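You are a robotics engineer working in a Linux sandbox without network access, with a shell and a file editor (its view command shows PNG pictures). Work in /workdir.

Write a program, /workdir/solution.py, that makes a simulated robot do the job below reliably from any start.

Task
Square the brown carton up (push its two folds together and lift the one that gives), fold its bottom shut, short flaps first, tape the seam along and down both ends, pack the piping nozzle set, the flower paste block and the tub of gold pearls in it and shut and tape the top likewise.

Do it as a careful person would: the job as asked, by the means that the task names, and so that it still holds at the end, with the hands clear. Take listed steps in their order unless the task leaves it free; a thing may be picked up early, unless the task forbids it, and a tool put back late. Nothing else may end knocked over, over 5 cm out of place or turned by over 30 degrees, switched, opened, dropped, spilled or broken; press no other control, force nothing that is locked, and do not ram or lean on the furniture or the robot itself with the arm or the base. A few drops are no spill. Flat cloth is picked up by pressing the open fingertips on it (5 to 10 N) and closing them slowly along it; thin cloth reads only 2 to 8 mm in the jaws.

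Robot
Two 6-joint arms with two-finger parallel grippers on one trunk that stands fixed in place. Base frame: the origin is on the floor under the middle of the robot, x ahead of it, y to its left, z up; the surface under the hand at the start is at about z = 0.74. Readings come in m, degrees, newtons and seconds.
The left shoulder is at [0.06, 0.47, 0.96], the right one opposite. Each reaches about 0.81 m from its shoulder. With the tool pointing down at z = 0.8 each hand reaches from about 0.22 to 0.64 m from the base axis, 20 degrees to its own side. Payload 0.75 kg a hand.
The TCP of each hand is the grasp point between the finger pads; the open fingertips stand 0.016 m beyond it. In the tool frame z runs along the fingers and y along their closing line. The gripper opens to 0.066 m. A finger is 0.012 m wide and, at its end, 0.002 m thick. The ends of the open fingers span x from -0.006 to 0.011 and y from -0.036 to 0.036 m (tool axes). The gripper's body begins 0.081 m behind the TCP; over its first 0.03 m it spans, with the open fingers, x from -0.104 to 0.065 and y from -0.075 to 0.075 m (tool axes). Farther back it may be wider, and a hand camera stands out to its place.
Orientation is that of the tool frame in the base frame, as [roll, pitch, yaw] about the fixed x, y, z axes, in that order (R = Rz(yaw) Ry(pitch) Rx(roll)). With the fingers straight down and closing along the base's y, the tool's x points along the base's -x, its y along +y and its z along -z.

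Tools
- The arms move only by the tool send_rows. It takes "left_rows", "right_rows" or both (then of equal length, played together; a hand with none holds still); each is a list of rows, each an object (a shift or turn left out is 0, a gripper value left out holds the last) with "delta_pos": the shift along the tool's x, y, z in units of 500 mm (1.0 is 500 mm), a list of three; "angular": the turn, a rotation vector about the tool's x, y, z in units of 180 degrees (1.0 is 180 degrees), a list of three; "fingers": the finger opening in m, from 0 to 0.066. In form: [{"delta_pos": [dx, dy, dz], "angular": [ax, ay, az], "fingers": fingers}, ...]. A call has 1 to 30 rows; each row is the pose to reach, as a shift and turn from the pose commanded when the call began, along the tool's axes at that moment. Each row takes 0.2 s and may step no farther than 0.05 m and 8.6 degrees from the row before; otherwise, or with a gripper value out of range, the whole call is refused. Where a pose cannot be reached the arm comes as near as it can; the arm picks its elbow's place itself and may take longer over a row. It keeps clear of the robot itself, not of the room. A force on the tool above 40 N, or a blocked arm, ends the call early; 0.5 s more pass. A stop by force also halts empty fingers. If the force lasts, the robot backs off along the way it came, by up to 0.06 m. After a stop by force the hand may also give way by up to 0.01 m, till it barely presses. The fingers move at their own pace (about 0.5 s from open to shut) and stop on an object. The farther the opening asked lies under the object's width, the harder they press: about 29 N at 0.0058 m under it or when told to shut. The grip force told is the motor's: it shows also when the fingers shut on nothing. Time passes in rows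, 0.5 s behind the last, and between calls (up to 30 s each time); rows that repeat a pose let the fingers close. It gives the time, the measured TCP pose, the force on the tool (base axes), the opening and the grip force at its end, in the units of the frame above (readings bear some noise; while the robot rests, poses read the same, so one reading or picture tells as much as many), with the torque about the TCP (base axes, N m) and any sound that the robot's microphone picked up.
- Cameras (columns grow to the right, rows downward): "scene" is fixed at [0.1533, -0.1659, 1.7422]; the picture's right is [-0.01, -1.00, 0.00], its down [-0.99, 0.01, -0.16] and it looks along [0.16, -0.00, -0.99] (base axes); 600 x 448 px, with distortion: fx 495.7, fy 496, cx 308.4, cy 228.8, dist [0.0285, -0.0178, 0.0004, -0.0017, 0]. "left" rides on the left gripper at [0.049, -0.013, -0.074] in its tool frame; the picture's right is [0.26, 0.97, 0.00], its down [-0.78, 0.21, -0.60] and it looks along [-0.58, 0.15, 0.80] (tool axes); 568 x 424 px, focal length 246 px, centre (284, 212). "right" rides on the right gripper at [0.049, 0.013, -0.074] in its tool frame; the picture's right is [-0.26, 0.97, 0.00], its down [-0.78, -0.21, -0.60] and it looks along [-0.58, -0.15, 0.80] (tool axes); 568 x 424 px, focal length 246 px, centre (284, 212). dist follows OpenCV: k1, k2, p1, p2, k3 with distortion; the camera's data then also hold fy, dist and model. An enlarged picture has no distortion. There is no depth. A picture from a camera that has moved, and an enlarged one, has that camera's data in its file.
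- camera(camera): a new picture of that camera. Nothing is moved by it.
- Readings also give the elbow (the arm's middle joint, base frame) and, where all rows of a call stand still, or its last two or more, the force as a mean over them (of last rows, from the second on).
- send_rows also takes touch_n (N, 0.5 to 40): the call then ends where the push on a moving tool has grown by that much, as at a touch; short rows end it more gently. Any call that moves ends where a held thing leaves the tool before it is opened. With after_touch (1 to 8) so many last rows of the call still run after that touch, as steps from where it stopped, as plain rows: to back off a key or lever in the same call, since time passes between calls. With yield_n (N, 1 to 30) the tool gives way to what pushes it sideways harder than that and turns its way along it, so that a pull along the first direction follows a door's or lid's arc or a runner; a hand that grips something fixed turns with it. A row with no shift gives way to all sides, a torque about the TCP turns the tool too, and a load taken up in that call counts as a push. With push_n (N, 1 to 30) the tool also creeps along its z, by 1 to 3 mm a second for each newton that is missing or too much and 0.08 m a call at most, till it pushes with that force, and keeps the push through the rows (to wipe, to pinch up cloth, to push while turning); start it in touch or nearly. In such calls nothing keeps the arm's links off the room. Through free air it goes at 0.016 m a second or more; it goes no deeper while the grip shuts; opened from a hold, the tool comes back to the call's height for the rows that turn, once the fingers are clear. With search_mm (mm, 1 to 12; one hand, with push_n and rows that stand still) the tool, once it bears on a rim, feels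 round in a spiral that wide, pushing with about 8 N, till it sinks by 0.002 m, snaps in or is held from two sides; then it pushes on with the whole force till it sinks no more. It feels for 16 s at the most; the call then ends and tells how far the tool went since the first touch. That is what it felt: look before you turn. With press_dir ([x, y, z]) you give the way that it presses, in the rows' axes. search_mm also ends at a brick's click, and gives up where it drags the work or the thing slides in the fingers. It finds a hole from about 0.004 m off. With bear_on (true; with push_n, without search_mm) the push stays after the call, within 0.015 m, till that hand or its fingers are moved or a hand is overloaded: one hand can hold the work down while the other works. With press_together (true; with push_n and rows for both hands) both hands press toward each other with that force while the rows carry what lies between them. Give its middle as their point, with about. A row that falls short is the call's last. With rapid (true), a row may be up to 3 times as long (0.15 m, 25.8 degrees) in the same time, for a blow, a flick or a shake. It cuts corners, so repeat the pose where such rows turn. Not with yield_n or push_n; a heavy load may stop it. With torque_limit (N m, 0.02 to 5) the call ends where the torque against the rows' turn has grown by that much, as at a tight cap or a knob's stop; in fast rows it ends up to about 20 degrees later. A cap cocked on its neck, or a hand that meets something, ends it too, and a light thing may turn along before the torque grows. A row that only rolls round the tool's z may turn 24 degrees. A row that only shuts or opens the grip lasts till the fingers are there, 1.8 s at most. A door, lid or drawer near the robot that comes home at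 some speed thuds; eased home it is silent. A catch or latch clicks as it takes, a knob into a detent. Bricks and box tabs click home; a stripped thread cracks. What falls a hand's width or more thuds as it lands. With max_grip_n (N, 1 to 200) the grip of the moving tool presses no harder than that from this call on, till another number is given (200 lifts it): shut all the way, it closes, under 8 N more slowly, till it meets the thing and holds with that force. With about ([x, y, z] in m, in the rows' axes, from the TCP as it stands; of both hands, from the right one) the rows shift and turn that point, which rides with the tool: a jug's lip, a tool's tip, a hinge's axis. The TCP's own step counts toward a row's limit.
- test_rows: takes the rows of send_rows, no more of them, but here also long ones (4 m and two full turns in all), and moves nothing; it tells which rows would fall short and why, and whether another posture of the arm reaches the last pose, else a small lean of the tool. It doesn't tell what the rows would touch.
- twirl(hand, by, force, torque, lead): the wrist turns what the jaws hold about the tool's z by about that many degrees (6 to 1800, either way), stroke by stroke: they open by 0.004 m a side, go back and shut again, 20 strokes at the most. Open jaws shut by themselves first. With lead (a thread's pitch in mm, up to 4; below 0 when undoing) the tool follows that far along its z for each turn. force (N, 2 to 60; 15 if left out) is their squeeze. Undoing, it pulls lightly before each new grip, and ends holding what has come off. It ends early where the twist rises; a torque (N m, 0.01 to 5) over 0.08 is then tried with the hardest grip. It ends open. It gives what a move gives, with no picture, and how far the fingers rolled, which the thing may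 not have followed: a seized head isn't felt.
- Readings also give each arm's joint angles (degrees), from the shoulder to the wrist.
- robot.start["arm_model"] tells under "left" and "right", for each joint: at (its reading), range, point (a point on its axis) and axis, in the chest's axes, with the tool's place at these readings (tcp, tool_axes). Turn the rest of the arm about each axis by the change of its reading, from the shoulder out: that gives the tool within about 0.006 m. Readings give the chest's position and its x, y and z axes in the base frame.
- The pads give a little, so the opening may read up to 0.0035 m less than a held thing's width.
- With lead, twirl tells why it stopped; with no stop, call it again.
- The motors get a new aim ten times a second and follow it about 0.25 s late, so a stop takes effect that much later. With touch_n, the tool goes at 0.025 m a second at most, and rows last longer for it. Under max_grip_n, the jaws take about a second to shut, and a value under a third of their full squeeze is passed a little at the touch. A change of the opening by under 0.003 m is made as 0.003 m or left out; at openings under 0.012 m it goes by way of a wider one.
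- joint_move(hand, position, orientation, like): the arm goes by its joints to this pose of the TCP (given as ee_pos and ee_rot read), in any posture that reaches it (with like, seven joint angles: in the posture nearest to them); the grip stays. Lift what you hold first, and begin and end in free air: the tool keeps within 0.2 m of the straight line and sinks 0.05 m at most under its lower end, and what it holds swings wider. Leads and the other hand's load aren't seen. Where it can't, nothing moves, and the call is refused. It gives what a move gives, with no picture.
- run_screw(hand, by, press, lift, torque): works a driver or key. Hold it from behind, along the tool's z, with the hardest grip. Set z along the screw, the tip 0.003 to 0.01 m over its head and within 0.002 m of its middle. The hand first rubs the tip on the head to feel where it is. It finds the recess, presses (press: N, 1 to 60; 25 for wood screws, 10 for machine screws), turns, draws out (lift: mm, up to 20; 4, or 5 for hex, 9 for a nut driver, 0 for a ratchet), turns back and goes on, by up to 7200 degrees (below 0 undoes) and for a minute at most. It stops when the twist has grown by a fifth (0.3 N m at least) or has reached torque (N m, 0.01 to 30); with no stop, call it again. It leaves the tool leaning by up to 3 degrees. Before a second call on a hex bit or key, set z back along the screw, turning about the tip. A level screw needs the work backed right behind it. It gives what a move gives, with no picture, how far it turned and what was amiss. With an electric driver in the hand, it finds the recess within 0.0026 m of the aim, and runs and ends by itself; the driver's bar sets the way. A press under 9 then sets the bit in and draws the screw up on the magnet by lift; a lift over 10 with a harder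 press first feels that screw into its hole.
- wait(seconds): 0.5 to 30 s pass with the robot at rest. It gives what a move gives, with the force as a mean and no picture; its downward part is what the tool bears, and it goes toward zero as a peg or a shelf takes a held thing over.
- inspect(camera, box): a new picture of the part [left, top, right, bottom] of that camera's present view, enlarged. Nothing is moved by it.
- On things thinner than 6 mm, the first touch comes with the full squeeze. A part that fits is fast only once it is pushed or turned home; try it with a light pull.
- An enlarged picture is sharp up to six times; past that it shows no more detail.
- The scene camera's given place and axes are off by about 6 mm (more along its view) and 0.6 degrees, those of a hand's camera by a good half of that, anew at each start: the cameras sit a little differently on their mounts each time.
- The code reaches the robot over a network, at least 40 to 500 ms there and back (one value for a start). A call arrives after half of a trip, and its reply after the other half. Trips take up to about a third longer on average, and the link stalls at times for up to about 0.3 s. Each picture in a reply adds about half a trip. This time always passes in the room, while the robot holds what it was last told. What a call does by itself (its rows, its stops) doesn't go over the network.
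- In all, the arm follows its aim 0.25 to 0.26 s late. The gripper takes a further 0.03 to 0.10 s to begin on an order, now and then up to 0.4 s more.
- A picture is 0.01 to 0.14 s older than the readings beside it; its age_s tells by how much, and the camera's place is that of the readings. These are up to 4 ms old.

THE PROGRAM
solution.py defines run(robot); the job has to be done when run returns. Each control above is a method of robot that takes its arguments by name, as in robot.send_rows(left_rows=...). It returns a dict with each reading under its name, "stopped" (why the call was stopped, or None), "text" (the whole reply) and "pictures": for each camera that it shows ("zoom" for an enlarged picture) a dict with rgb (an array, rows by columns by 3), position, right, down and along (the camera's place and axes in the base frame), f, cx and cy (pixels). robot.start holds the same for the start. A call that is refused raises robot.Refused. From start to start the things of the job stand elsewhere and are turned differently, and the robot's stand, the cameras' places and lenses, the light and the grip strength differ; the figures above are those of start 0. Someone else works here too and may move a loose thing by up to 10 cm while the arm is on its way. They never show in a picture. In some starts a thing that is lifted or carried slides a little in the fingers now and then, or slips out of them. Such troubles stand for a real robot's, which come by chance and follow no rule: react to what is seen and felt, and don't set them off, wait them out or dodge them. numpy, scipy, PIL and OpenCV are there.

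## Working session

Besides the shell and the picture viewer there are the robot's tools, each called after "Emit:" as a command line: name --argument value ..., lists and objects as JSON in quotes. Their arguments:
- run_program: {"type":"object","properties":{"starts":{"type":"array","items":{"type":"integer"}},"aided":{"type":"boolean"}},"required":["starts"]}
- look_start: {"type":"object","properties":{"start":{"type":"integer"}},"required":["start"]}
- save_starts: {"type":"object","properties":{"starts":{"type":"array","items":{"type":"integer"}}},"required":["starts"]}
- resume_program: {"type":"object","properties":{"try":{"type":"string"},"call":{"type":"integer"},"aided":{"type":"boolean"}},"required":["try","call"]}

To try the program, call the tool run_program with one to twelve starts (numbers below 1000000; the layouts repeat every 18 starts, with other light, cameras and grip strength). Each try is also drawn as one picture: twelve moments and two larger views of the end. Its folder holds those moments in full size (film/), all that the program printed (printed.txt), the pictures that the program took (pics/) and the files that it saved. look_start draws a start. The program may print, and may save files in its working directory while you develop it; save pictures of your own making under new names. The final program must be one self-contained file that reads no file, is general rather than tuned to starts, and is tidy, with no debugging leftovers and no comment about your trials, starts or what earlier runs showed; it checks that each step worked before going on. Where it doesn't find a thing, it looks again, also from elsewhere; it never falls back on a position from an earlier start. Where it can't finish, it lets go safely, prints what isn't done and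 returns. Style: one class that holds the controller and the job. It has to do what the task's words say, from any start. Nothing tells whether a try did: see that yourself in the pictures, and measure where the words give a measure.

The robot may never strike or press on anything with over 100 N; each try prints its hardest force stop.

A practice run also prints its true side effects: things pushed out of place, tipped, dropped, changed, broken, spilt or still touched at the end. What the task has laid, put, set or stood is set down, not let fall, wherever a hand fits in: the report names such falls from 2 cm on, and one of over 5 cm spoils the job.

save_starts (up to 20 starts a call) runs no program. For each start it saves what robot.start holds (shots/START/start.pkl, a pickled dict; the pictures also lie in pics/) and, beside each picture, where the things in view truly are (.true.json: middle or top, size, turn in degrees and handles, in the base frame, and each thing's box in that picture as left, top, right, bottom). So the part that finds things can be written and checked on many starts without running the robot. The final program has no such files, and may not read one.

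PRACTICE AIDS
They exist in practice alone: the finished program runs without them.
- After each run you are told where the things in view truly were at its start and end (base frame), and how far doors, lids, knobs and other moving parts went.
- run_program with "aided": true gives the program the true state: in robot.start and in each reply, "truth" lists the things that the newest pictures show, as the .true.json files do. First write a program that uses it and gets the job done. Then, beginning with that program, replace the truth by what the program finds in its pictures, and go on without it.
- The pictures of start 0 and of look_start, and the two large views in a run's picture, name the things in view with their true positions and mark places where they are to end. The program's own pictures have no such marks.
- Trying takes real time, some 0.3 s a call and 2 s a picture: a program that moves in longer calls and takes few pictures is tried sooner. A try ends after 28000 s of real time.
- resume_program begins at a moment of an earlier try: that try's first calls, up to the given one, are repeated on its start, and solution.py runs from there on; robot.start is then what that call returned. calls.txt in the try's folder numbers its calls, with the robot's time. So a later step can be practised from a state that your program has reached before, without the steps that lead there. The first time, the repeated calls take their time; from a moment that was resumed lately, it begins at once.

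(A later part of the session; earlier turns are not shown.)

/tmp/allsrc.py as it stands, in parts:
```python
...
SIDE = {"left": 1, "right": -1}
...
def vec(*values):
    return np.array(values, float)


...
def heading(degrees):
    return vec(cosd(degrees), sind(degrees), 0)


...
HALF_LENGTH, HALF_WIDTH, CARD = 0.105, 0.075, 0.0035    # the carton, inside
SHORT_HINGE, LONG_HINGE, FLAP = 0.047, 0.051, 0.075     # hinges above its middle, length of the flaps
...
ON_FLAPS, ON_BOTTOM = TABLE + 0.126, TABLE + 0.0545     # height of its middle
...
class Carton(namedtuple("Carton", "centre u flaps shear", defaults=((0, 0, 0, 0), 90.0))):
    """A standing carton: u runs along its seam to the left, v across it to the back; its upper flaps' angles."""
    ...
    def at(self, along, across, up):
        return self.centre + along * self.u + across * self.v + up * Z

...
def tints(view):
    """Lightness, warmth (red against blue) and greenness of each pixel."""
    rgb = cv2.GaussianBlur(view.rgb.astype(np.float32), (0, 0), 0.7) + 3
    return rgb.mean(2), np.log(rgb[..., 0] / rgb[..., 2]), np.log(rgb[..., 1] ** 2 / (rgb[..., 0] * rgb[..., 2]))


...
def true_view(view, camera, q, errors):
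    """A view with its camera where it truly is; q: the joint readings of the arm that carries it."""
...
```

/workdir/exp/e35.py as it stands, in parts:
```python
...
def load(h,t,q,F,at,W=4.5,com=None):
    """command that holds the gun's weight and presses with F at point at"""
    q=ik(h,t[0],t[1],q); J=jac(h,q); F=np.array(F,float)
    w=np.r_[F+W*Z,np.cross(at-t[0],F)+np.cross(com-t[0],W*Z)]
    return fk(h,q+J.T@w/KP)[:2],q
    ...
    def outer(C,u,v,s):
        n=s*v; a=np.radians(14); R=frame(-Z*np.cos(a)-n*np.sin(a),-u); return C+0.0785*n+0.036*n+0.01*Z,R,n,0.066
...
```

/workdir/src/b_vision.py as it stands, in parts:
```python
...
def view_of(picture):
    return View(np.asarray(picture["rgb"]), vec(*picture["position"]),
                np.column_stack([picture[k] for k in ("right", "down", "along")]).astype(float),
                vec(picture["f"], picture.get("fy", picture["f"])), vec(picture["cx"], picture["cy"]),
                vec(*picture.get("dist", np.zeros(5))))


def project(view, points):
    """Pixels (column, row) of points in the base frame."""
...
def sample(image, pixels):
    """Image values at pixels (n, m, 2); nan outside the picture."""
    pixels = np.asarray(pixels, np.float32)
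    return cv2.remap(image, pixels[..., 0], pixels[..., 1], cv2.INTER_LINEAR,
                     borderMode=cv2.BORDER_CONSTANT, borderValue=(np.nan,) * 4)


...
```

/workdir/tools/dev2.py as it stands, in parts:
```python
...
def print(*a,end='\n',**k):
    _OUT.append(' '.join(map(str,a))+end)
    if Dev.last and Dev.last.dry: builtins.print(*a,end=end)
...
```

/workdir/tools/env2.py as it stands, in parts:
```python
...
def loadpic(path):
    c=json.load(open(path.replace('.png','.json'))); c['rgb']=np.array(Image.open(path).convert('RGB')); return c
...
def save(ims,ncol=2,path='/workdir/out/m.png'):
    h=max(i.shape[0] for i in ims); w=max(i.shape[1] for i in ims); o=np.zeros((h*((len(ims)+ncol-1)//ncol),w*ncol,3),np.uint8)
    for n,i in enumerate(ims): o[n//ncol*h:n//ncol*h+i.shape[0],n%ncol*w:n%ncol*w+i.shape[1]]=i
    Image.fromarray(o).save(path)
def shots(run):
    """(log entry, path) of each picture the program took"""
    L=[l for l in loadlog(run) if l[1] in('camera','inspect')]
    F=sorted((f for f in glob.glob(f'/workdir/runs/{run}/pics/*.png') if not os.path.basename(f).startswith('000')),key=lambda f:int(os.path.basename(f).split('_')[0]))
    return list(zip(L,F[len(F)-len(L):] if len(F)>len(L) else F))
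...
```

```bash
cd /workdir && grep -n "" runs/061_start1/out.txt | sed -n '/tape_seam: the tape does not cover/,$p' | head -24 | cut -c1-330; echo; tail -22 runs/061_start5/out.txt | cut -c1-300
```

```text
73:tape_seam: the tape does not cover the seam and both ends
74:376 box [ 423 -131] g72 err [ 3 -1  0] 0.2 sh92/92 [90 90 90 90] s0.99 BB90 FB90 LB90 RB90
75:380 box [ 423 -130] g71 err [4 1 0] -0.7 sh93/92 [90 90 90 90] s0.92 BB90 FB90 LB90 RB90
76:382 hover tape [-1 -1  0] 2.0
77:388 held [ 1. 15.  0.] [  3   3 -53] 2.3
78:389 held [-1.  1.  0.] [-1  3  5] 2.1
79:394 felt 3 
80: 395 T15/3/0 -133,4>-103,-29,32o22.1 
81: 396 T15/4.5/0 -133,4>-106,-11,33o21.8 
82: 397 T15/5.5/0 -133,4>-108,-10,31o21.8 TRUE [-106   40   62] th21 dw [ 0  7 -5] box [  8 -12   0] -3 -133,18>-105,-11,34o21.8 
83: 400 T15/3.5/0 -133,26>-101,-12,39o21.8 -133,34>-101,-12,38o21.8 -133,42>-99,-14,39o21.8 -133,50>-72,-9,45o21.8 405 felt 2 
84: 406 T12/1.5/5 -69,73>-61,7,66o21.8 
85: 407 T9/2/8 -57,66>-51,2,49o21.8 TRUE [-54  48  69] th11 dw [-3  7 -1] box [  8 -12   0] -3 
86: 409 T8/1.5/8 -40,49>-35,1,43o21.8 
87: 410 T8/0/8 -40,43>-45,3,39 
88: 413 T-12/0.5/7.5 -25,43>-22,3,44o22.1 
89: 414 T-34/0.5/7.5 -12,44>-6,7,49o21.8 
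90: 415 T-55/0.5/7.5 0,49>3,5,43o22.4 416 roll [17 10] 0.7 
91: 417 T-55/0.5/7 25,43>23,1,42o22.4 TRUE [26 42 64] th-61 dw [1 7 6] box [  8 -11   0] -3 45,42>41,2,42o22.8 65,42>63,3,42o22.8 
92: 421 T-55/0/5.5 80,42>78,2,42 92,42>88,0,42 98,42>94,1,42 104,42>101,1,42 110,42>107,0,42 116,38>128,-4,19 
93: 427 T-55/0/0 128,18>125,-1,19 435 felt 22 
94: 436 T-55/-3/0 103,16>106,-4,10o22.8 
95: 437 T-55/-4.5/0 103,16>104,5,19o22.8 TRUE [124  39  20] th-53 dw [ 0  7 -3] box [ 7 -9  0] -2 
96: 439 T-55/-4.5/0 103,6>104,3,11o22.8 

244 held [ 2. 18.  2.] [ -1   7 -69] 2.1
245 held [-1. -3.  0.] [-4  3 15] 1.6
250 felt 31 
 251 T15/3/0 -106,4>-84,-2,11o21.8 
 252 T15/4.5/0 -106,4>-82,-5,12o21.8 
 253 T15/5.5/0 -106,4>-79,-5,9o21.8 TRUE [-121    9   15] th16 dw [0 4 0] box [47  0  0] 1 !rip -106,18>-77,-7,13o22.1 -106,26>-80,-8,24o23.0 -106,34>-82,-14,23o23.8 !rip -106,42>-77,-19,40o24.1 
 259 T15/3.5/0 -106,50>-73,-24,32o24.4 !rip 
 260 T15/5.5/0 -106,58>-70,-26,41o25.2 TRUE [-116   -6   41] th17 dw [-6  2 -2] box [ 59 -14   8] 0 !rip 
 262 T15/3.5/0 -106,66>-69,-24,47o25.2 -106,74>-69,-28,56o25.2 -106,82>-68,-28,55o25.2 -106,90>-67,-29,59o25.2 -106,98>4,-18,93o21.8 278 felt 34 !rip 
 279 T12/1.5/5 -31,59>-25,11,59o21.8 !rip 
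 280 T9/2/8 -21,59>-13,5,59o21.8 TRUE [-46   9  64] th12 dw [-1  1 -2] box [47 -1  0] 0 !rip 
 282 T8/1.5/8 -40,59>-28,4,55o22.1 
 283 T8/0/8 -40,55>-37,2,52 !rip 
 286 T-12/0.5/7.5 -25,55>-21,4,61o22.4 
 287 T-34/0.5/7.5 -12,61>-2,4,64o21.8 
 288 T-55/0.5/7.5 0,64>8,3,55o22.7 289 roll [ 3 -9] 1.2 !rip 
 290 T-55/0.5/7 25,55>25,1,53o23.0 TRUE [-31  10  63] th-59 dw [0 0 4] box [47 -2  0] 0 !rip 45,53>46,2,54o23.0 !rip 65,54>65,1,53o23.0 !rip 
 294 T-55/0/5.5 80,53>78,0,54 !rip 92,53>90,0,53 98,53>96,1,54 104,53>102,0,54 !rip 110,53>107,0,54 116,49>111,0,54 122,43>115,3,51 128,37>122,3,49 134,37>127,1,46 !rip 140,37>133,0,45 146,37>139,0,45 152,37>146,0,45 !rip 158,37>151,-1,44 164,37>157,-1,44 tape_seam: the roller does not get over the 
!snap 320 box [ 390 -133] g72 err [-1 -4  0] -0.7 sh93/92 [90 90 90 90] s0.94 BB90 FB90 LB90 RB90
tape_seam: the carton is not seen
tape_seam: the carton is not seen
FAIL Setback('the carton is not seen') ['attempt:1061', 'tape_seam:1785', 'view_carton:1456', 'find_carton:1983', 'find_carton:1132']
```

```bash
cd /workdir && sed -n '/^def tints/,$p' src/b_vision.py; ls runs/061_start5/pics | tail -8
```

```text
def tints(view):
    """Lightness, warmth (red against blue) and greenness of each pixel."""
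    rgb = cv2.GaussianBlur(view.rgb.astype(np.float32), (0, 0), 0.7) + 3
    return rgb.mean(2), np.log(rgb[..., 0] / rgb[..., 2]), np.log(rgb[..., 1] ** 2 / (rgb[..., 0] * rgb[..., 2]))


def card_map(view, expected):
    """+1 where the picture shows brown card, -1 where it shows the grey table, 0 for anything else, nan if blanked."""
    light, warm, green = tints(view)
    light = light / np.percentile(light, 75)
    near = cv2.dilate(expected, np.ones((81, 81), np.uint8)) > 0
    grey = np.percentile(warm[(light > 0.35) & near], 15) if ((light > 0.35) & near).any() else 0
    seed = (expected > 0) & (light > 0.1) & (warm > grey + 0.15)
    if seed.sum() < 50:
        return np.zeros_like(light)
    card = min(np.median(warm[seed]), grey + 0.5)
    score = np.clip((warm - (card + grey) / 2) / (0.35 * (card - grey)), -1, 1)
    gaudy = (light > 0.45) & ((warm > card + 1.3 * (card - grey)) | (np.abs(green - np.median(green[near])) > 0.3))
    score[gaudy | ((light < 0.3) & (score < 1))] = 0
    return np.where(view.rgb.any(2), score, np.nan).astype(np.float32)


def find_edges(score, pixels, normals, reach, window=4):
    """How far along each normal the card really ends; nan where no clear edge is seen."""
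    steps = np.arange(-reach - window, reach + window + 0.25, 0.5)
    profile = np.nan_to_num(sample(score, pixels[:, None] + steps[None, :, None] * normals[:, None]))
    total = np.c_[np.zeros(len(profile)), np.cumsum(profile, 1)]
    n = 2 * window
    inner, outer = (total[:, n:-n] - total[:, :-2 * n]) / n, (total[:, 2 * n:] - total[:, n:-n]) / n
    places = steps[n - 1:-n] + 0.25
    best = np.argmax(inner - outer - 0.2 * np.abs(places) / reach, 1)
    rows = np.arange(len(best))
    a, b = inner[rows, best], outer[rows, best]
    return np.where((a > 0.5) & (b < -0.4), places[best] + (a + b) * window / 2 * 0.5, np.nan)


def fit_outline(view, shape, guess, spread, reaches, slack=1.5):
    """Fits the parameters of shape(parameters), a list of blocks, to the edge of the card in the picture.
    Returns them, the matched edge points, and the share of the outline that was confirmed, where the picture tells."""
    x = np.array(guess, float)
    score = card_map(view, silhouette(view, shape(x)))
    for reach in reaches:
        blocks = shape(x)
        weights, normals = outline(view, blocks)
        pixels = project(view, weights @ np.vstack(blocks))
        off = find_edges(score, pixels, normals, reach) if len(pixels) else np.zeros(0)
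        found = np.isfinite(off)
        if found.sum() < 12:
            return x, None, 0.0
        match = weights[found], pixels[found] + off[found, None] * normals[found], normals[found]
        x = least_squares(lambda x: np.r_[edge_errors(view, shape(x), match), (x - guess) / spread], x,
                          loss="soft_l1", f_scale=max(0.4, reach / 8), x_scale=spread, max_nfev=12).x
    telling = found | (np.abs(sample(score, pixels[:, None] + vec(-5, 5)[:, None] * normals[:, None])) > 0.6).all(1)
    return x, match, np.sum(np.abs(edge_errors(view, shape(x), match)) < slack) / max(40, telling.sum())


def edge_errors(view, blocks, match):
    weights, targets, normals = match
    return ((project(view, weights @ np.vstack(blocks)) - targets) * normals).sum(1)


GRID = 0.004
GROUND = np.stack(np.meshgrid(np.arange(0.06, 0.98, GRID), np.arange(-0.84, 0.66, GRID), [0.0], indexing="ij"), -1)[:, :, 0]


def from_above(view, image, height):
    """An image laid out on the level at this height: rows along x, columns along y; nan where unseen."""
    points = GROUND + height * Z
    ahead = (points - view.p) @ view.R[:, 2] > 0.03
    return np.where(ahead, sample(image, project(view, points)), np.nan)


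def colours(view):
    """Lightness, warmth and greenness of each pixel, against those of the grey table."""
    light, warm, green = tints(view)
    light = light / np.percentile(light, 75)
    lit = light > 0.35
    plain = lit & (np.hypot(warm - np.percentile(warm[lit], 35), green - np.median(green[lit])) < 0.12)
    return light, np.where(light > 0.04, warm - np.median(warm[plain]), 0), np.where(light > 0.04, green - np.median(green[plain]), 0)


def best_rectangle(view, height, length, width, turns):
    """Where a brown rectangle of this size lies on that level: its middle and the direction of its length."""
    score = np.nan_to_num(from_above(view, card_score(view), height))
    offsets = np.stack(np.meshgrid(*[np.arange(-62, 63) * GRID] * 2, [0.0], indexing="ij"), -1)[:, :, 0]
    results = []
    for turn in turns:
        beyond = np.maximum(np.abs(offsets @ heading(turn)) - length / 2, np.abs(offsets @ heading(turn + 90)) - width / 2)
        template = np.where(beyond < 0, 1, np.where(beyond < 0.02, -1, 0)).astype(np.float32)
        response = cv2.filter2D(score.astype(np.float32), -1, template, borderType=cv2.BORDER_CONSTANT)
        results.append((response.max(), turn, GROUND[np.unravel_index(response.argmax(), response.shape)]))
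    _, turn, middle = max(results, key=lambda r: r[0])
    return middle, turn


def card_score(view):
    """+1 for brown card, -1 for other lit things, 0 for dark ones."""
    light, warm, green = colours(view)
    card = np.where(light > 0.4, (warm > 0.17) & (warm < 0.95) & (np.abs(green) < 0.2), warm > 0.25)
    return np.where(card | (light > 0.3), 2.0 * card - 1, 0).astype(np.float32)


def rough_place(view, shape, guess, turns, within=0.13):
    """Shifts and turns shape(x, y, bearing, ...) till its silhouette covers the card in the picture best."""
    small = view._replace(rgb=view.rgb[::4, ::4], f=view.f / 4, centre=view.centre / 4)
    score = cv2.resize(card_score(view), small.rgb.shape[1::-1], interpolation=cv2.INTER_AREA)
    middle = np.vstack(shape(guess)).mean(0)
    gain = (project(small, middle + 0.01 * np.array([X, Y])) - project(small, middle)).T / 0.01
    reach = int(within * np.abs(gain).max())
    padded, results = np.pad(score, reach), []
    for turn in turns:
        x = np.r_[guess[:2], guess[2] + turn, guess[3:]]
        mask = silhouette(small, shape(x))
        response = cv2.matchTemplate(padded, 2.0 * mask.astype(np.float32) - cv2.dilate(mask, np.ones((9, 9), np.uint8)), cv2.TM_CCORR)
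        row, column = np.unravel_index(response.argmax(), response.shape)
        x[:2] += np.linalg.solve(gain, vec(column, row) - reach)
        results.append((response.max(), x))
    return max(results, key=lambda r: r[0])[1]


def fit_carton(view, guess):
    """The standing carton that fits the picture best, and the share of its outline that was confirmed."""
    def carton(x):
        return Carton(vec(x[0], x[1], guess.centre[2]), heading(x[2]), tuple(x[4:]), x[3])

    def shape(x):
        return carton(x).blocks()

    start = rough_place(view, shape, np.r_[guess.centre[:2], bearing(guess.u), guess.shear, guess.flaps], range(-24, 25, 6))
    x, _, share = fit_outline(view, shape, start, vec(0.02, 0.02, 5, 2, 1, 1, 1, 1), (20, 10, 5, 3), 2.5)
    return carton(x)._replace(flaps=guess.flaps), share


def tape_contrast(view, points, across):
    """For each point on the seam's line, how much the colour there differs from that of the card beside it."""
    def warmth(offsets):
        return np.median(sample(tints(view)[1].astype(np.float32), project(view, points[:, None] + np.multiply.outer(offsets, across))), 1)

    sides = [warmth(side * np.linspace(0.04, 0.06, 7)) for side in (-1, 1)]
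    return np.min([np.abs(warmth(np.linspace(-0.012, 0.012, 9)) - side) for side in sides], 0)
331_scene.json
331_scene.png
361_zoom.json
361_zoom.png
365_zoom.json
365_zoom.png
373_zoom.json
373_zoom.png
```

```bash
cd /workdir && cat tools/mont.py | head -20; python3 tools/mont.py /tmp/a.png 2 0.8 runs/061_start5/pics/{361,373}_zoom.png; python3 tools/mont.py /tmp/b.png 3 0.8 runs/061_start{2/pics/661,9/pics/664,11/pics/652,12/pics/627,16/pics/674,6/pics/664}_left.png
```

```text
import sys
from PIL import Image, ImageDraw
out=sys.argv[1]; n=int(sys.argv[2]); sc=float(sys.argv[3]); fs=sys.argv[4:]
ims=[Image.open(f).convert('RGB') for f in fs]
ims=[i.resize((int(i.width*sc),int(i.height*sc)),Image.LANCZOS) for i in ims]
w=max(i.width for i in ims);h=max(i.height for i in ims)
M=Image.new('RGB',(w*n,h*((len(ims)+n-1)//n)))
for k,i in enumerate(ims):
    ImageDraw.Draw(i).text((3,3),fs[k].split('/')[-1],fill=(255,255,0))
    M.paste(i,(w*(k%n),h*(k//n)))
M.save(out)
```

View /tmp/a.png

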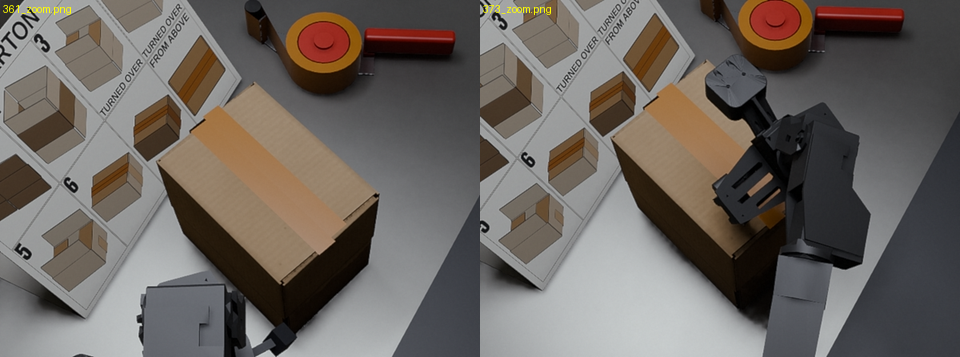

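View /tmp/b.png

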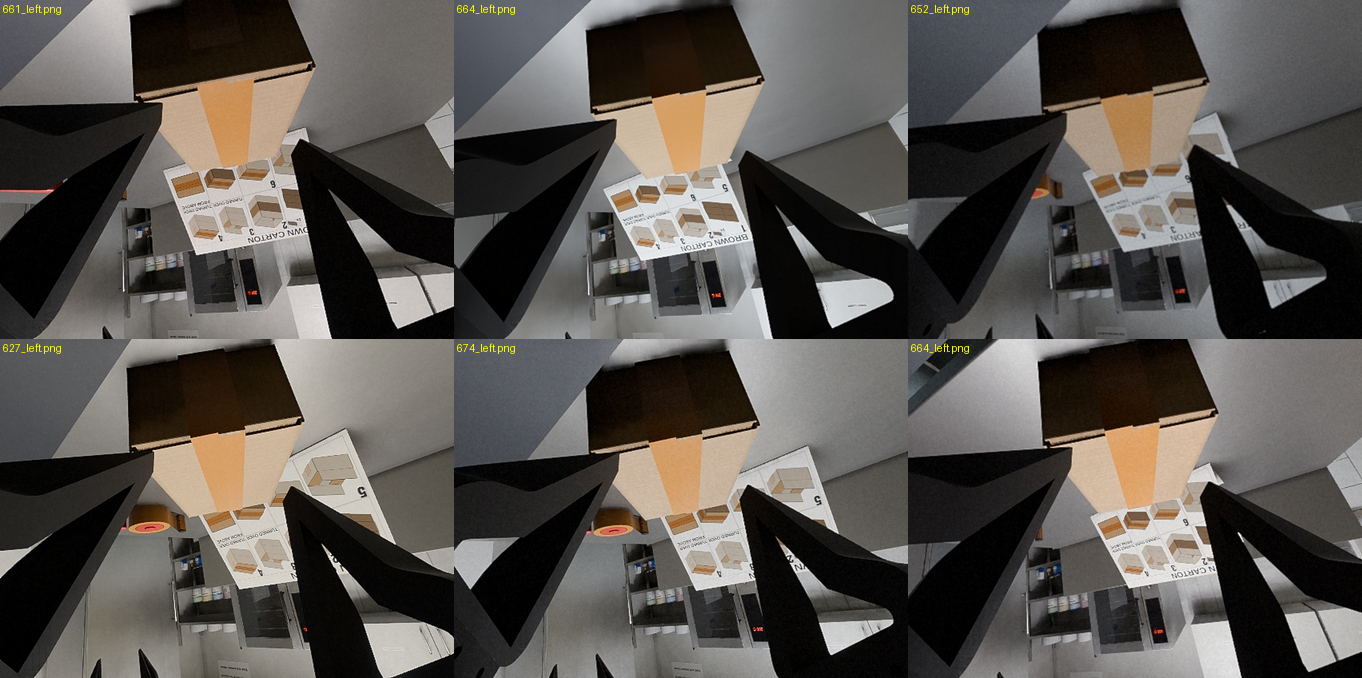

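```bash
cd /workdir && cat tools/env2.py; sed -n '/^def view_of/,/^def project/p;/^def sample/,/^$/p' src/b_vision.py; sed -n '/^def true_view/,/^$/p' src/*.py; cat > tools/tc.py <<'E'
exec(open('/workdir/tools/env2.py').read())
import re,pickle,json,glob,sys
from PIL import Image
def views(run):
    d=f'/workdir/runs/{run}/'; s=open(d+'out.txt').read(); st=pickle.load(open(sorted(glob.glob(d+'state_*.pkl'))[-1],'rb')); log={e[0]:e for e in pickle.load(open(d+'log.pkl','rb'))}
    box=None; top=False
    for line in s.split('\n'):
        if 'MARK 4 ' in line: top=True
        m=re.search(r'box \[ *(-?\d+) +(-?\d+)\] g(-?\d+)',line)
        if m: box=Carton(vec(int(m[1])*1e-3,int(m[2])*1e-3,ON_BOTTOM if top else ON_FLAPS),heading(int(m[3])+90))
        m=re.search(r'(\d+) tape ([lr]) (.*)',line)
        if m:
            n=int(m[1]); h={'l':'left','r':'right'}[m[2]]; j=json.load(open(d+f'pics/{n:03d}_{h}.json')); j['rgb']=np.array(Image.open(d+f'pics/{n:03d}_{h}.png').convert('RGB'))
            q=np.radians(np.delete(log[n][4][h+'_joint angles'],2))
            yield n,h,top,box,true_view(view_of(j),h,q,st['errors'][h]),m[3]
if __name__=='__main__':
    tiles=[]
    for r in sys.argv[1:]:
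        for n,h,top,box,v,txt in views(r):
            if h=='right' or not top: continue
            m=SIDE[h]; a=np.arange(-0.074,0.075,0.001); up=np.arange(0.05,-0.05,-0.001)
            P=box.at(m*(HALF_LENGTH+CARD),0,0)+up[:,None,None]*Z+a[None,:,None]*box.v
            im=np.stack([sample(v.rgb[...,k].astype(np.float32),project(v,P)) for k in range(3)],-1); im=np.nan_to_num(im)
            tiles.append(np.clip(im*5,0,255).astype(np.uint8))
            print(r,n,txt,*[np.round(im[8:36,s].mean((0,1)),1) for s in(slice(14,34),slice(62,86),slice(114,134))])
    while len(tiles)%5: tiles.append(tiles[0]*0)
    Image.fromarray(np.vstack([np.hstack(tiles[k:k+5]) for k in range(0,len(tiles),5)])).resize((1490,200*len(tiles)//5)).save('/tmp/a.png')
E
python3 tools/tc.py 061_start{2,6,9,11,12,15,16}
```

```text
import glob,json,pickle,os,sys
open('/tmp/allsrc.py','w').write(''.join(open(_f).read() for _f in sorted(glob.glob('/workdir/src/[a-y]_*.py')))); exec(compile(open('/tmp/allsrc.py').read(),'/tmp/allsrc.py','exec'))
from PIL import Image
np.set_printoptions(precision=4,suppress=True,linewidth=220)
def mm(a): return np.round(np.asarray(a)*1e3).astype(int)
def loadpic(path):
    c=json.load(open(path.replace('.png','.json'))); c['rgb']=np.array(Image.open(path).convert('RGB')); return c
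def loadview(path): return view_of(loadpic(path))
def loadlog(run): return pickle.load(open(f'/workdir/runs/{run}/log.pkl','rb'))
def truth_of(log):
    T={}
    for l in log:
        if l[1] in('camera','inspect'):
            for t in l[3] or []: T.setdefault(t['name'].replace('brown carton ',''),t)
    return T
def flat_world(c,yaw):
    u=heading(yaw+180); R=np.column_stack([u,Z,np.cross(u,Z)]); o=level(c)+(TABLE+CARD)*Z+R@(HALF_WIDTH*vec(-cosd(2),sind(2),0))
    return [b@R.T+o for b in carton_blocks(2)]
def draw(view,pix,col=(0,255,0),k=2,im=None):
    im=cv2.resize(view.rgb,None,fx=k,fy=k,interpolation=cv2.INTER_CUBIC) if im is None else im
    for p in pix:
        if np.isfinite(p).all(): cv2.circle(im,tuple(np.round(((p+.5)*k-.5)*8).astype(int)),10,col,-1,cv2.LINE_AA,3)
    return im
def save(ims,ncol=2,path='/workdir/out/m.png'):
    h=max(i.shape[0] for i in ims); w=max(i.shape[1] for i in ims); o=np.zeros((h*((len(ims)+ncol-1)//ncol),w*ncol,3),np.uint8)
    for n,i in enumerate(ims): o[n//ncol*h:n//ncol*h+i.shape[0],n%ncol*w:n%ncol*w+i.shape[1]]=i
    Image.fromarray(o).save(path)
def shots(run):
    """(log entry, path) of each picture the program took"""
    L=[l for l in loadlog(run) if l[1] in('camera','inspect')]
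    F=sorted((f for f in glob.glob(f'/workdir/runs/{run}/pics/*.png') if not os.path.basename(f).startswith('000')),key=lambda f:int(os.path.basename(f).split('_')[0]))
    return list(zip(L,F[len(F)-len(L):] if len(F)>len(L) else F))
def dview(d):
    v=true_view(loadview(d['file']),d['cam'],d['q'],d['E'][d['cam']])
    return blanked(v,[s for h in HANDS for s in arm_solids(h,d['arms'][h])]) if 'arms' in d else v
def data(): return pickle.load(open('/workdir/out/data.pkl','rb'))
def rect(v,c,ex,ey,hx,hy,res):
    a,b=np.meshgrid(np.arange(-hx,hx,res)+res/2,np.arange(hy,-hy,-res)-res/2)
    return np.nan_to_num(sample(v.rgb.astype(np.float32),project(v,c+a[...,None]*ex+b[...,None]*ey))).astype(np.uint8)
def view_of(picture):
    return View(np.asarray(picture["rgb"]), vec(*picture["position"]),
                np.column_stack([picture[k] for k in ("right", "down", "along")]).astype(float),
                vec(picture["f"], picture.get("fy", picture["f"])), vec(picture["cx"], picture["cy"]),
                vec(*picture.get("dist", np.zeros(5))))


def project(view, points):
def sample(image, pixels):
    """Image values at pixels (n, m, 2); nan outside the picture."""
    pixels = np.asarray(pixels, np.float32)
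    return cv2.remap(image, pixels[..., 0], pixels[..., 1], cv2.INTER_LINEAR,
                     borderMode=cv2.BORDER_CONSTANT, borderValue=(np.nan,) * 4)

def true_view(view, camera, q, errors):
    """A view with its camera where it truly is; q: the joint readings of the arm that carries it."""
    if camera == "scene":
        return view._replace(p=view.p + errors[:3], R=Rotation.from_rotvec(errors[3:]).as_matrix() @ view.R)
    (p0, R0), (p, R) = forward(camera, q)[:2], forward(camera, q + errors[:6])[:2]
    return view._replace(p=p + R @ (R0.T @ (view.p - p0) + errors[6:9]),
                         R=R @ Rotation.from_rotvec(errors[9:]).as_matrix() @ R0.T @ view.R)
/workdir/tools/tc.py:5: DeprecationWarning: Pickle, copy, and deepcopy support will be removed from itertools in Python 3.14.
  d=f'/workdir/runs/{run}/'; s=open(d+'out.txt').read(); st=pickle.load(open(sorted(glob.glob(d+'state_*.pkl'))[-1],'rb')); log={e[0]:e for e in pickle.load(open(d+'log.pkl','rb'))}
Traceback (most recent call last):
  File "/workdir/tools/tc.py", line 19, in <module>
    for n,h,top,box,v,txt in views(r):
                             ~~~~~^^^
  File "/workdir/tools/tc.py", line 13, in views
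    n=int(m[1]); h={'l':'left','r':'right'}[m[2]]; j=json.load(open(d+f'pics/{n:03d}_{h}.json')); j['rgb']=np.array(Image.open(d+f'pics/{n:03d}_{h}.png').convert('RGB'))
                                                               ~~~~^^^^^^^^^^^^^^^^^^^^^^^^^^^^
FileNotFoundError: [Errno 2] No such file or directory: '/workdir/runs/061_start2/pics/326_left.json'
```

```bash
cd /workdir && python3 - <<'E'
s=open('tools/tc.py').read()
s=s.replace("    box=None; top=False\n","    box=None; top=False; F={l[0]:f for l,f in shots(run)}\n")
s=s.replace("j=json.load(open(d+f'pics/{n:03d}_{h}.json')); j['rgb']=np.array(Image.open(d+f'pics/{n:03d}_{h}.png').convert('RGB'))","j=loadpic(F[n]); assert h in F[n]")
open('tools/tc.py','w').write(s)
E
python3 -W ignore tools/tc.py 061_start{2,6,9,11,12,15,16}
```

```text
061_start2 609 [5 5 5 5 6 6 5 5 5] [4 0 0 0 1 3 3 3] [33.2 22.5 11.2] [30.  19.4  7.7] [29.3 18.8  7. ]
061_start2 721 [5 5 5 5 6 6 6 5 5] [0 0 0 1 0 2 1 0] [21.1 12.6  4.2] [25.4 15.7  5.6] [26.3 16.4  5.8]
061_start2 831 [5 5 5 5 5 6 6 5 5] [0 0 0 0 1 2 1 0] [29.4 18.6  6.8] [31.4 20.5  8. ] [31.6 20.6  8. ]
061_start6 617 [4 5 5 5 5 5 5 5 5] [13 12  9  7  1  0  2  2] [31.2 20.7  9.1] [36.5 18.   2.5] [36.2 24.2 11.1]
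061_start9 616 [4 5 5 5 5 5 5 5 5] [6 4 2 0 2 3 3 0] [26.9 17.6  6.4] [37.9 21.4  6.6] [32.  21.3  8.2]
061_start11 604 [5 5 5 6 6 6 6 6 6] [4 3 3 3 2 0 2 1] [18.3 11.   3.6] [26.  12.8  3.1] [21.9 13.6  4.6]
061_start12 579 [4 4 4 4 4 4 4 4 4] [7 5 3 1 2 0 0 0] [34.3 21.8  7.5] [46.8 25.9  6.7] [39.9 26.7 10.5]
061_start15 572 [5 5 5 5 5 5 5 5 5] [16 13 14 11  7  4  2  2] [32.7 21.3  8.8] [40.4 19.3  1. ] [45.8 30.7 14.6]
061_start16 625 [4 4 4 4 5 5 5 5 4] [7 5 2 1 2 2 3 1] [29.  18.   6.2] [40.9 22.7  6.9] [33.3 22.4  8.7]
```

View /tmp/a.png

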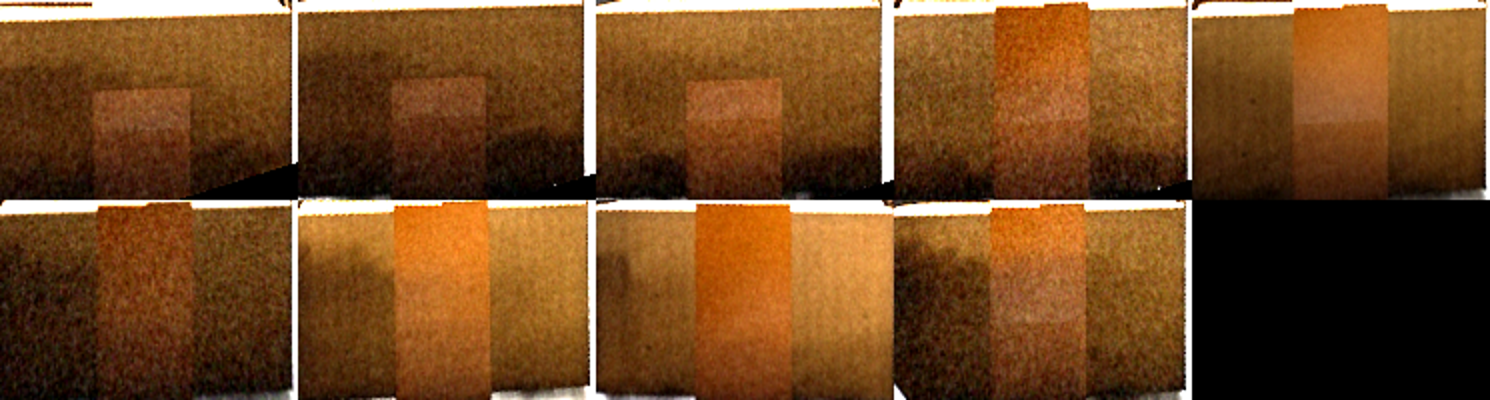

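```bash
cd /workdir && cat > /tmp/t.py <<'E'
exec(open('/workdir/tools/tc.py').read().split("if __name__")[0])
def contrast(view,points,across,w):
    _,warm,green=tints(view); im=(w[0]*warm+w[1]*(warm-green)/2).astype(np.float32)
    def f(o): return np.median(sample(im,project(view,points[:,None]+np.multiply.outer(o,across))),1)
    return np.min([f(np.linspace(-0.012,0.012,9))-f(s*np.linspace(0.04,0.06,7)) for s in(-1,1)],0)
for r in sys.argv[1:]:
    for n,h,top,box,v,txt in views(r):
        m=SIDE[h]; P=np.array([box.at(m*a,0,LONG_HINGE+CARD) for a in(0,.048,.096)]+[box.at(m*(HALF_LENGTH+CARD),0,up) for up in np.arange(.042,-.02,-.008)])
        print(r[9:],n,h[0],'T' if top else 'B',*[np.round(np.nan_to_num(contrast(v,P,box.v,w),nan=-.99)*100).astype(int) for w in((0,1),(.15,1))])
E
python3 -W ignore /tmp/t.py 061_start{1,2,9,11,12,16,17} | tr -s ' '; grep -n "T-55/0/5.5" -A4 runs/061_start{2,9}/out.txt | cut -d: -f3- | cut -c1-200 | grep -v "^--" | sed 's/runs.061_start//' | sed -n '6,10p;21,30p'
```

```text
1 365 l B [17 2 0 -1 -1 0 -2 -1 -1 0 1] [24 3 0 -1 -1 1 -2 -1 -2 -1 0]
1 367 r B [ 20 21 -99 -99 20 21 20 19 18 1 -1] [ 29 30 -99 -99 35 36 32 29 27 2 -1]
1 460 l B [17 1 0 -1 0 -2 0 -2 1 -1 -1] [23 2 0 0 1 -2 0 -2 1 -2 -1]
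1 462 r B [ 20 21 -99 -1 20 21 20 19 18 2 -2] [ 29 30 -99 -1 35 38 34 30 28 3 -2]
2 326 l B [19 18 16 45 28 29 25 24 22 20 18] [27 26 21 68 45 44 46 38 33 27 27]
2 328 r B [21 22 22 25 25 23 24 23 24 -1 -1] [32 33 34 55 57 56 59 57 55 -1 -1]
2 609 l T [ 18 19 18 -16 -4 2 -7 -6 -7 -9 -6] [ 25 27 26 -24 -7 2 -9 -3 -10 -14 -10]
2 611 r T [22 22 22 25 24 25 25 25 26 24 24] [32 34 34 60 59 62 61 65 63 61 59]
2 721 l T [19 19 19 -7 -1 2 -4 3 2 -3 1] [26 27 27 -6 -1 1 -2 2 -1 -6 1]
2 723 r T [21 23 23 27 25 26 25 25 25 25 24] [32 34 35 64 60 62 60 64 65 63 59]
2 831 l T [17 19 19 0 -5 -2 2 1 3 -1 7] [24 26 27 -1 -7 -4 1 -4 2 -6 6]
2 833 r T [21 21 23 25 24 25 24 23 22 24 24] [32 33 35 58 60 59 57 57 54 57 55]
9 344 l B [17 18 17 27 26 23 20 19 20 19 0] [24 25 24 51 50 41 32 30 30 29 -1]
9 346 r B [20 22 22 26 25 24 23 22 22 22 0] [30 32 31 66 62 57 52 48 44 42 0]
9 616 l T [17 19 18 19 17 15 8 2 1 -1 7] [24 27 26 27 23 18 10 0 -4 -7 9]
9 618 r T [22 22 23 30 25 24 25 25 25 25 25] [33 33 34 60 61 59 60 60 60 59 58]
11 339 l B [19 19 19 29 29 22 20 23 22 20 2] [27 27 27 49 52 40 38 42 40 42 2]
11 341 r B [21 23 22 24 24 24 24 24 24 8 -1] [31 33 33 54 57 64 63 66 65 12 -1]
11 604 l T [17 20 20 24 18 19 8 16 11 9 1] [25 29 28 35 25 24 19 21 11 12 3]
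11 606 r T [22 22 23 24 24 24 24 25 25 24 24] [33 34 35 55 57 59 60 63 64 60 61]
12 315 l B [15 16 16 31 26 26 23 23 23 20 -1] [20 22 21 59 51 49 45 42 41 36 -2]
12 317 r B [17 18 18 24 24 23 23 22 20 0 -1] [24 26 25 48 49 47 47 43 37 0 -2]
12 579 l T [15 17 17 17 17 12 7 4 3 7 4] [20 23 23 27 22 16 7 7 3 7 4]
12 581 r T [18 19 18 24 22 23 24 23 24 23 23] [26 27 26 45 46 52 56 59 60 59 58]
16 362 l B [15 16 15 29 27 27 23 22 23 22 -4] [20 22 20 55 53 50 42 37 45 41 -4]
16 364 r B [17 19 19 25 24 23 22 21 20 5 -2] [24 26 27 56 50 46 41 38 35 8 -2]
16 625 l T [15 18 17 20 16 13 -5 -6 -9 -9 5] [ 21 25 24 31 22 18 -8 -5 -8 -14 5]
16 627 r T [20 20 20 26 24 24 24 12 24 25 24] [29 28 28 62 61 61 64 20 59 66 62]
17 336 l B [19 19 19 31 30 31 33 34 31 20 0] [27 28 27 53 51 47 53 56 52 32 -1]
17 338 r B [21 23 0 0 0 22 22 22 22 21 1] [32 34 -1 0 0 45 43 40 40 37 1]
17 442 l B [19 20 18 33 28 33 34 31 33 13 0] [27 29 26 54 46 51 54 50 52 18 1]
17 444 r B [21 22 0 0 0 22 21 21 21 21 2] [32 34 0 0 0 42 41 40 39 37 3]
17 551 l B [19 19 19 32 31 30 28 30 31 13 -1] [27 28 27 55 51 49 47 49 51 19 0]
17 553 r B [21 23 0 0 0 22 22 22 22 21 3] [32 34 0 -1 0 45 45 43 41 39 4]
 564 T-55/0/5.5 80,30>77,1,30 92,30>88,1,29 !rip 98,30>95,1,29 104,30>100,0,29 110,30>107,1,29 116,26>110,1,28 !rip 122,20>115,2,25 128,14>121,3,21 134,14>127,1,21 140,14>149,-3,9 
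2/out.txt-120- 574 T-55/0/0 149,6>150,-4,4 587 felt 37 !snap, rip 
2/out.txt-121- 588 T-55/-3/0 113,4>127,0,-4o23.8 
2/out.txt-122- 589 T-55/-3.5/0 113,4>121,3,3o25.4 TRUE [124 -10   9] th-53 dw [11 -7  0] box [-5  0 -2] 1 
2/out.txt-123- 591 T-55/-3/0 113,-6>120,4,0o25.5 !snap, rip 
 301 T-55/0/5.5 80,50>78,0,49 !rip 92,50>90,1,50 !rip 98,50>96,1,50 104,50>100,0,50 110,50>106,1,49 116,46>111,1,49 122,40>114,2,47 128,34>130,2,39 134,34>147,-6,12 
9/out.txt-54- 310 T-55/0/0 147,26>148,-2,23 322 felt 32 !rip 
9/out.txt-55- 323 T-55/-3/0 115,24>114,0,26o21.8 
9/out.txt-56- 324 T-55/-4.5/0 115,24>116,2,25o22.2 TRUE [122  -4  19] th-51 dw [-1 -2 -2] box [-2 -5  0] -1 !rip 
9/out.txt-57- 326 T-55/-4.5/0 115,14>116,1,11o23.0 
 571 T-55/0/5.5 80,43>79,0,43 !rip 92,43>90,0,43 98,43>96,1,44 104,43>103,0,43 !rip 110,43>108,0,43 116,39>111,1,43 122,33>116,2,40 128,27>122,3,35 134,27>151,-5,7 
9/out.txt-118- 580 T-55/0/0 151,19>151,-3,18 594 felt 42 !rip 
9/out.txt-119- 595 T-55/-3/0 109,17>116,-1,14o22.6 
9/out.txt-120- 596 T-55/-4.5/0 109,17>118,2,12o23.4 TRUE [120 -13  11] th-51 dw [ 3 -6 -1] box [-3 -3 -2] 0 
9/out.txt-121- 598 T-55/-3.8/0 109,7>119,4,6o24.1 
```

```bash
cd /workdir && cat > /tmp/t.py <<'E'
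import re,glob,numpy as np
R=[]
for f in sorted(glob.glob('runs/06[01]_start*/out.txt')):
    s=re.sub(r' +',' ',open(f).read()).replace('[ ','[')
    for m in re.finditer(r'T8/1.5/8 \S+>-?\d+,-?\d+,(-?\d+)o(\S+).*?65,-?\d+>-?\d+,-?\d+,(-?\d+)o(\S+).*?T-55/0/0 (-?\d+),(-?\d+)>(-?\d+),-?\d+,(-?\d+).*?felt (\d+).*?T-55/-3/0.*?T-55/\S+ \S+>(-?\d+),(-?\d+),(-?\d+)o(\S+) TRUE \[(-?\d+) (-?\d+) (-?\d+)\]',s,re.S):
        g=list(map(float,m.groups())); R.append(g)
        print(f[5:17],'top8 %d top55 %d rise %.1f | free %d,%d felt %d | wall %d,%d o%.1f true %d,%d | need %d'%(g[0],g[2],g[3]-21.8,g[6],g[7],g[8],g[9],g[11],g[12]-21.8,g[13],g[15],64-g[15]+g[7]-g[2]))
R=np.array(R); y=64-R[:,15]+R[:,7]
for cols in([2],[2,3],[0],[0,2,3]):
    A=np.c_[R[:,cols]-[21.8 if c==3 else 0 for c in cols],np.ones(len(R))]; x=np.linalg.lstsq(A,y,rcond=None)[0]; print(cols,x.round(2),(A@x-y).std().round(1))
print(y.mean(),y.std())
E
python3 /tmp/t.py
```

```text
061_start1/o top8 63 top55 37 rise 3.3 | free 149,11 felt 51 | wall 103,11 o4.6 true 126,-6 | need 44
061_start1/o top8 43 top55 42 rise 1.0 | free 125,19 felt 22 | wall 104,19 o1.0 true 124,20 | need 21
061_start11/ top8 61 top55 50 rise 1.1 | free 150,25 felt 32 | wall 119,25 o0.5 true 122,21 | need 18
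061_start11/ top8 60 top55 46 rise 1.1 | free 144,19 felt 27 | wall 117,19 o0.5 true 122,17 | need 20
061_start12/ top8 57 top55 54 rise 1.0 | free 153,26 felt 34 | wall 119,29 o0.3 true 121,20 | need 16
061_start12/ top8 58 top55 47 rise 1.3 | free 145,21 felt 28 | wall 116,23 o0.3 true 122,21 | need 17
061_start15/ top8 59 top55 53 rise 1.1 | free 128,29 felt 17 | wall 110,29 o0.5 true 121,22 | need 18
061_start15/ top8 55 top55 46 rise 1.3 | free 136,20 felt 22 | wall 113,22 o0.3 true 120,24 | need 14
061_start16/ top8 58 top55 53 rise 0.9 | free 144,28 felt 29 | wall 115,27 o0.2 true 121,19 | need 20
061_start16/ top8 50 top55 48 rise 1.2 | free 140,21 felt 27 | wall 113,22 o0.7 true 120,21 | need 16
061_start17/ top8 59 top55 43 rise 2.3 | free 147,16 felt 39 | wall 115,17 o4.6 true 124,11 | need 26
061_start17/ top8 66 top55 43 rise 2.6 | free 138,18 felt 35 | wall 112,17 o5.3 true 126,4 | need 35
061_start17/ top8 59 top55 43 rise 2.3 | free 148,16 felt 35 | wall 123,12 o3.3 true 124,12 | need 25
061_start2/o top8 63 top55 49 rise 1.5 | free 155,22 felt 42 | wall 124,20 o3.8 true 124,13 | need 24
061_start2/o top8 57 top55 30 rise 3.0 | free 150,4 felt 37 | wall 121,3 o3.6 true 124,9 | need 29
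061_start2/o top8 55 top55 35 rise 2.6 | free 158,8 felt 46 | wall 121,5 o3.4 true 123,9 | need 28
061_start2/o top8 55 top55 35 rise 2.6 | free 145,11 felt 32 | wall 121,8 o3.8 true 124,9 | need 31
061_start6/o top8 64 top55 50 rise 1.4 | free 146,23 felt 34 | wall 126,15 o2.6 true 122,15 | need 22
061_start6/o top8 53 top55 44 rise 1.7 | free 136,18 felt 29 | wall 121,10 o2.3 true 122,15 | need 23
061_start9/o top8 61 top55 50 rise 1.2 | free 148,23 felt 32 | wall 116,25 o0.4 true 122,19 | need 18
061_start9/o top8 57 top55 43 rise 2.0 | free 151,18 felt 42 | wall 118,12 o1.6 true 120,11 | need 28
[2] [ 0.22 58.44] 5.1
[2, 3] [ 1.26 10.63 -6.83] 3.1
[0] [ 0.69 28.53] 4.1
[0, 2, 3] [ 0.06  1.2  10.07 -6.38] 3.1
68.28571428571429 5.310751512983173
```

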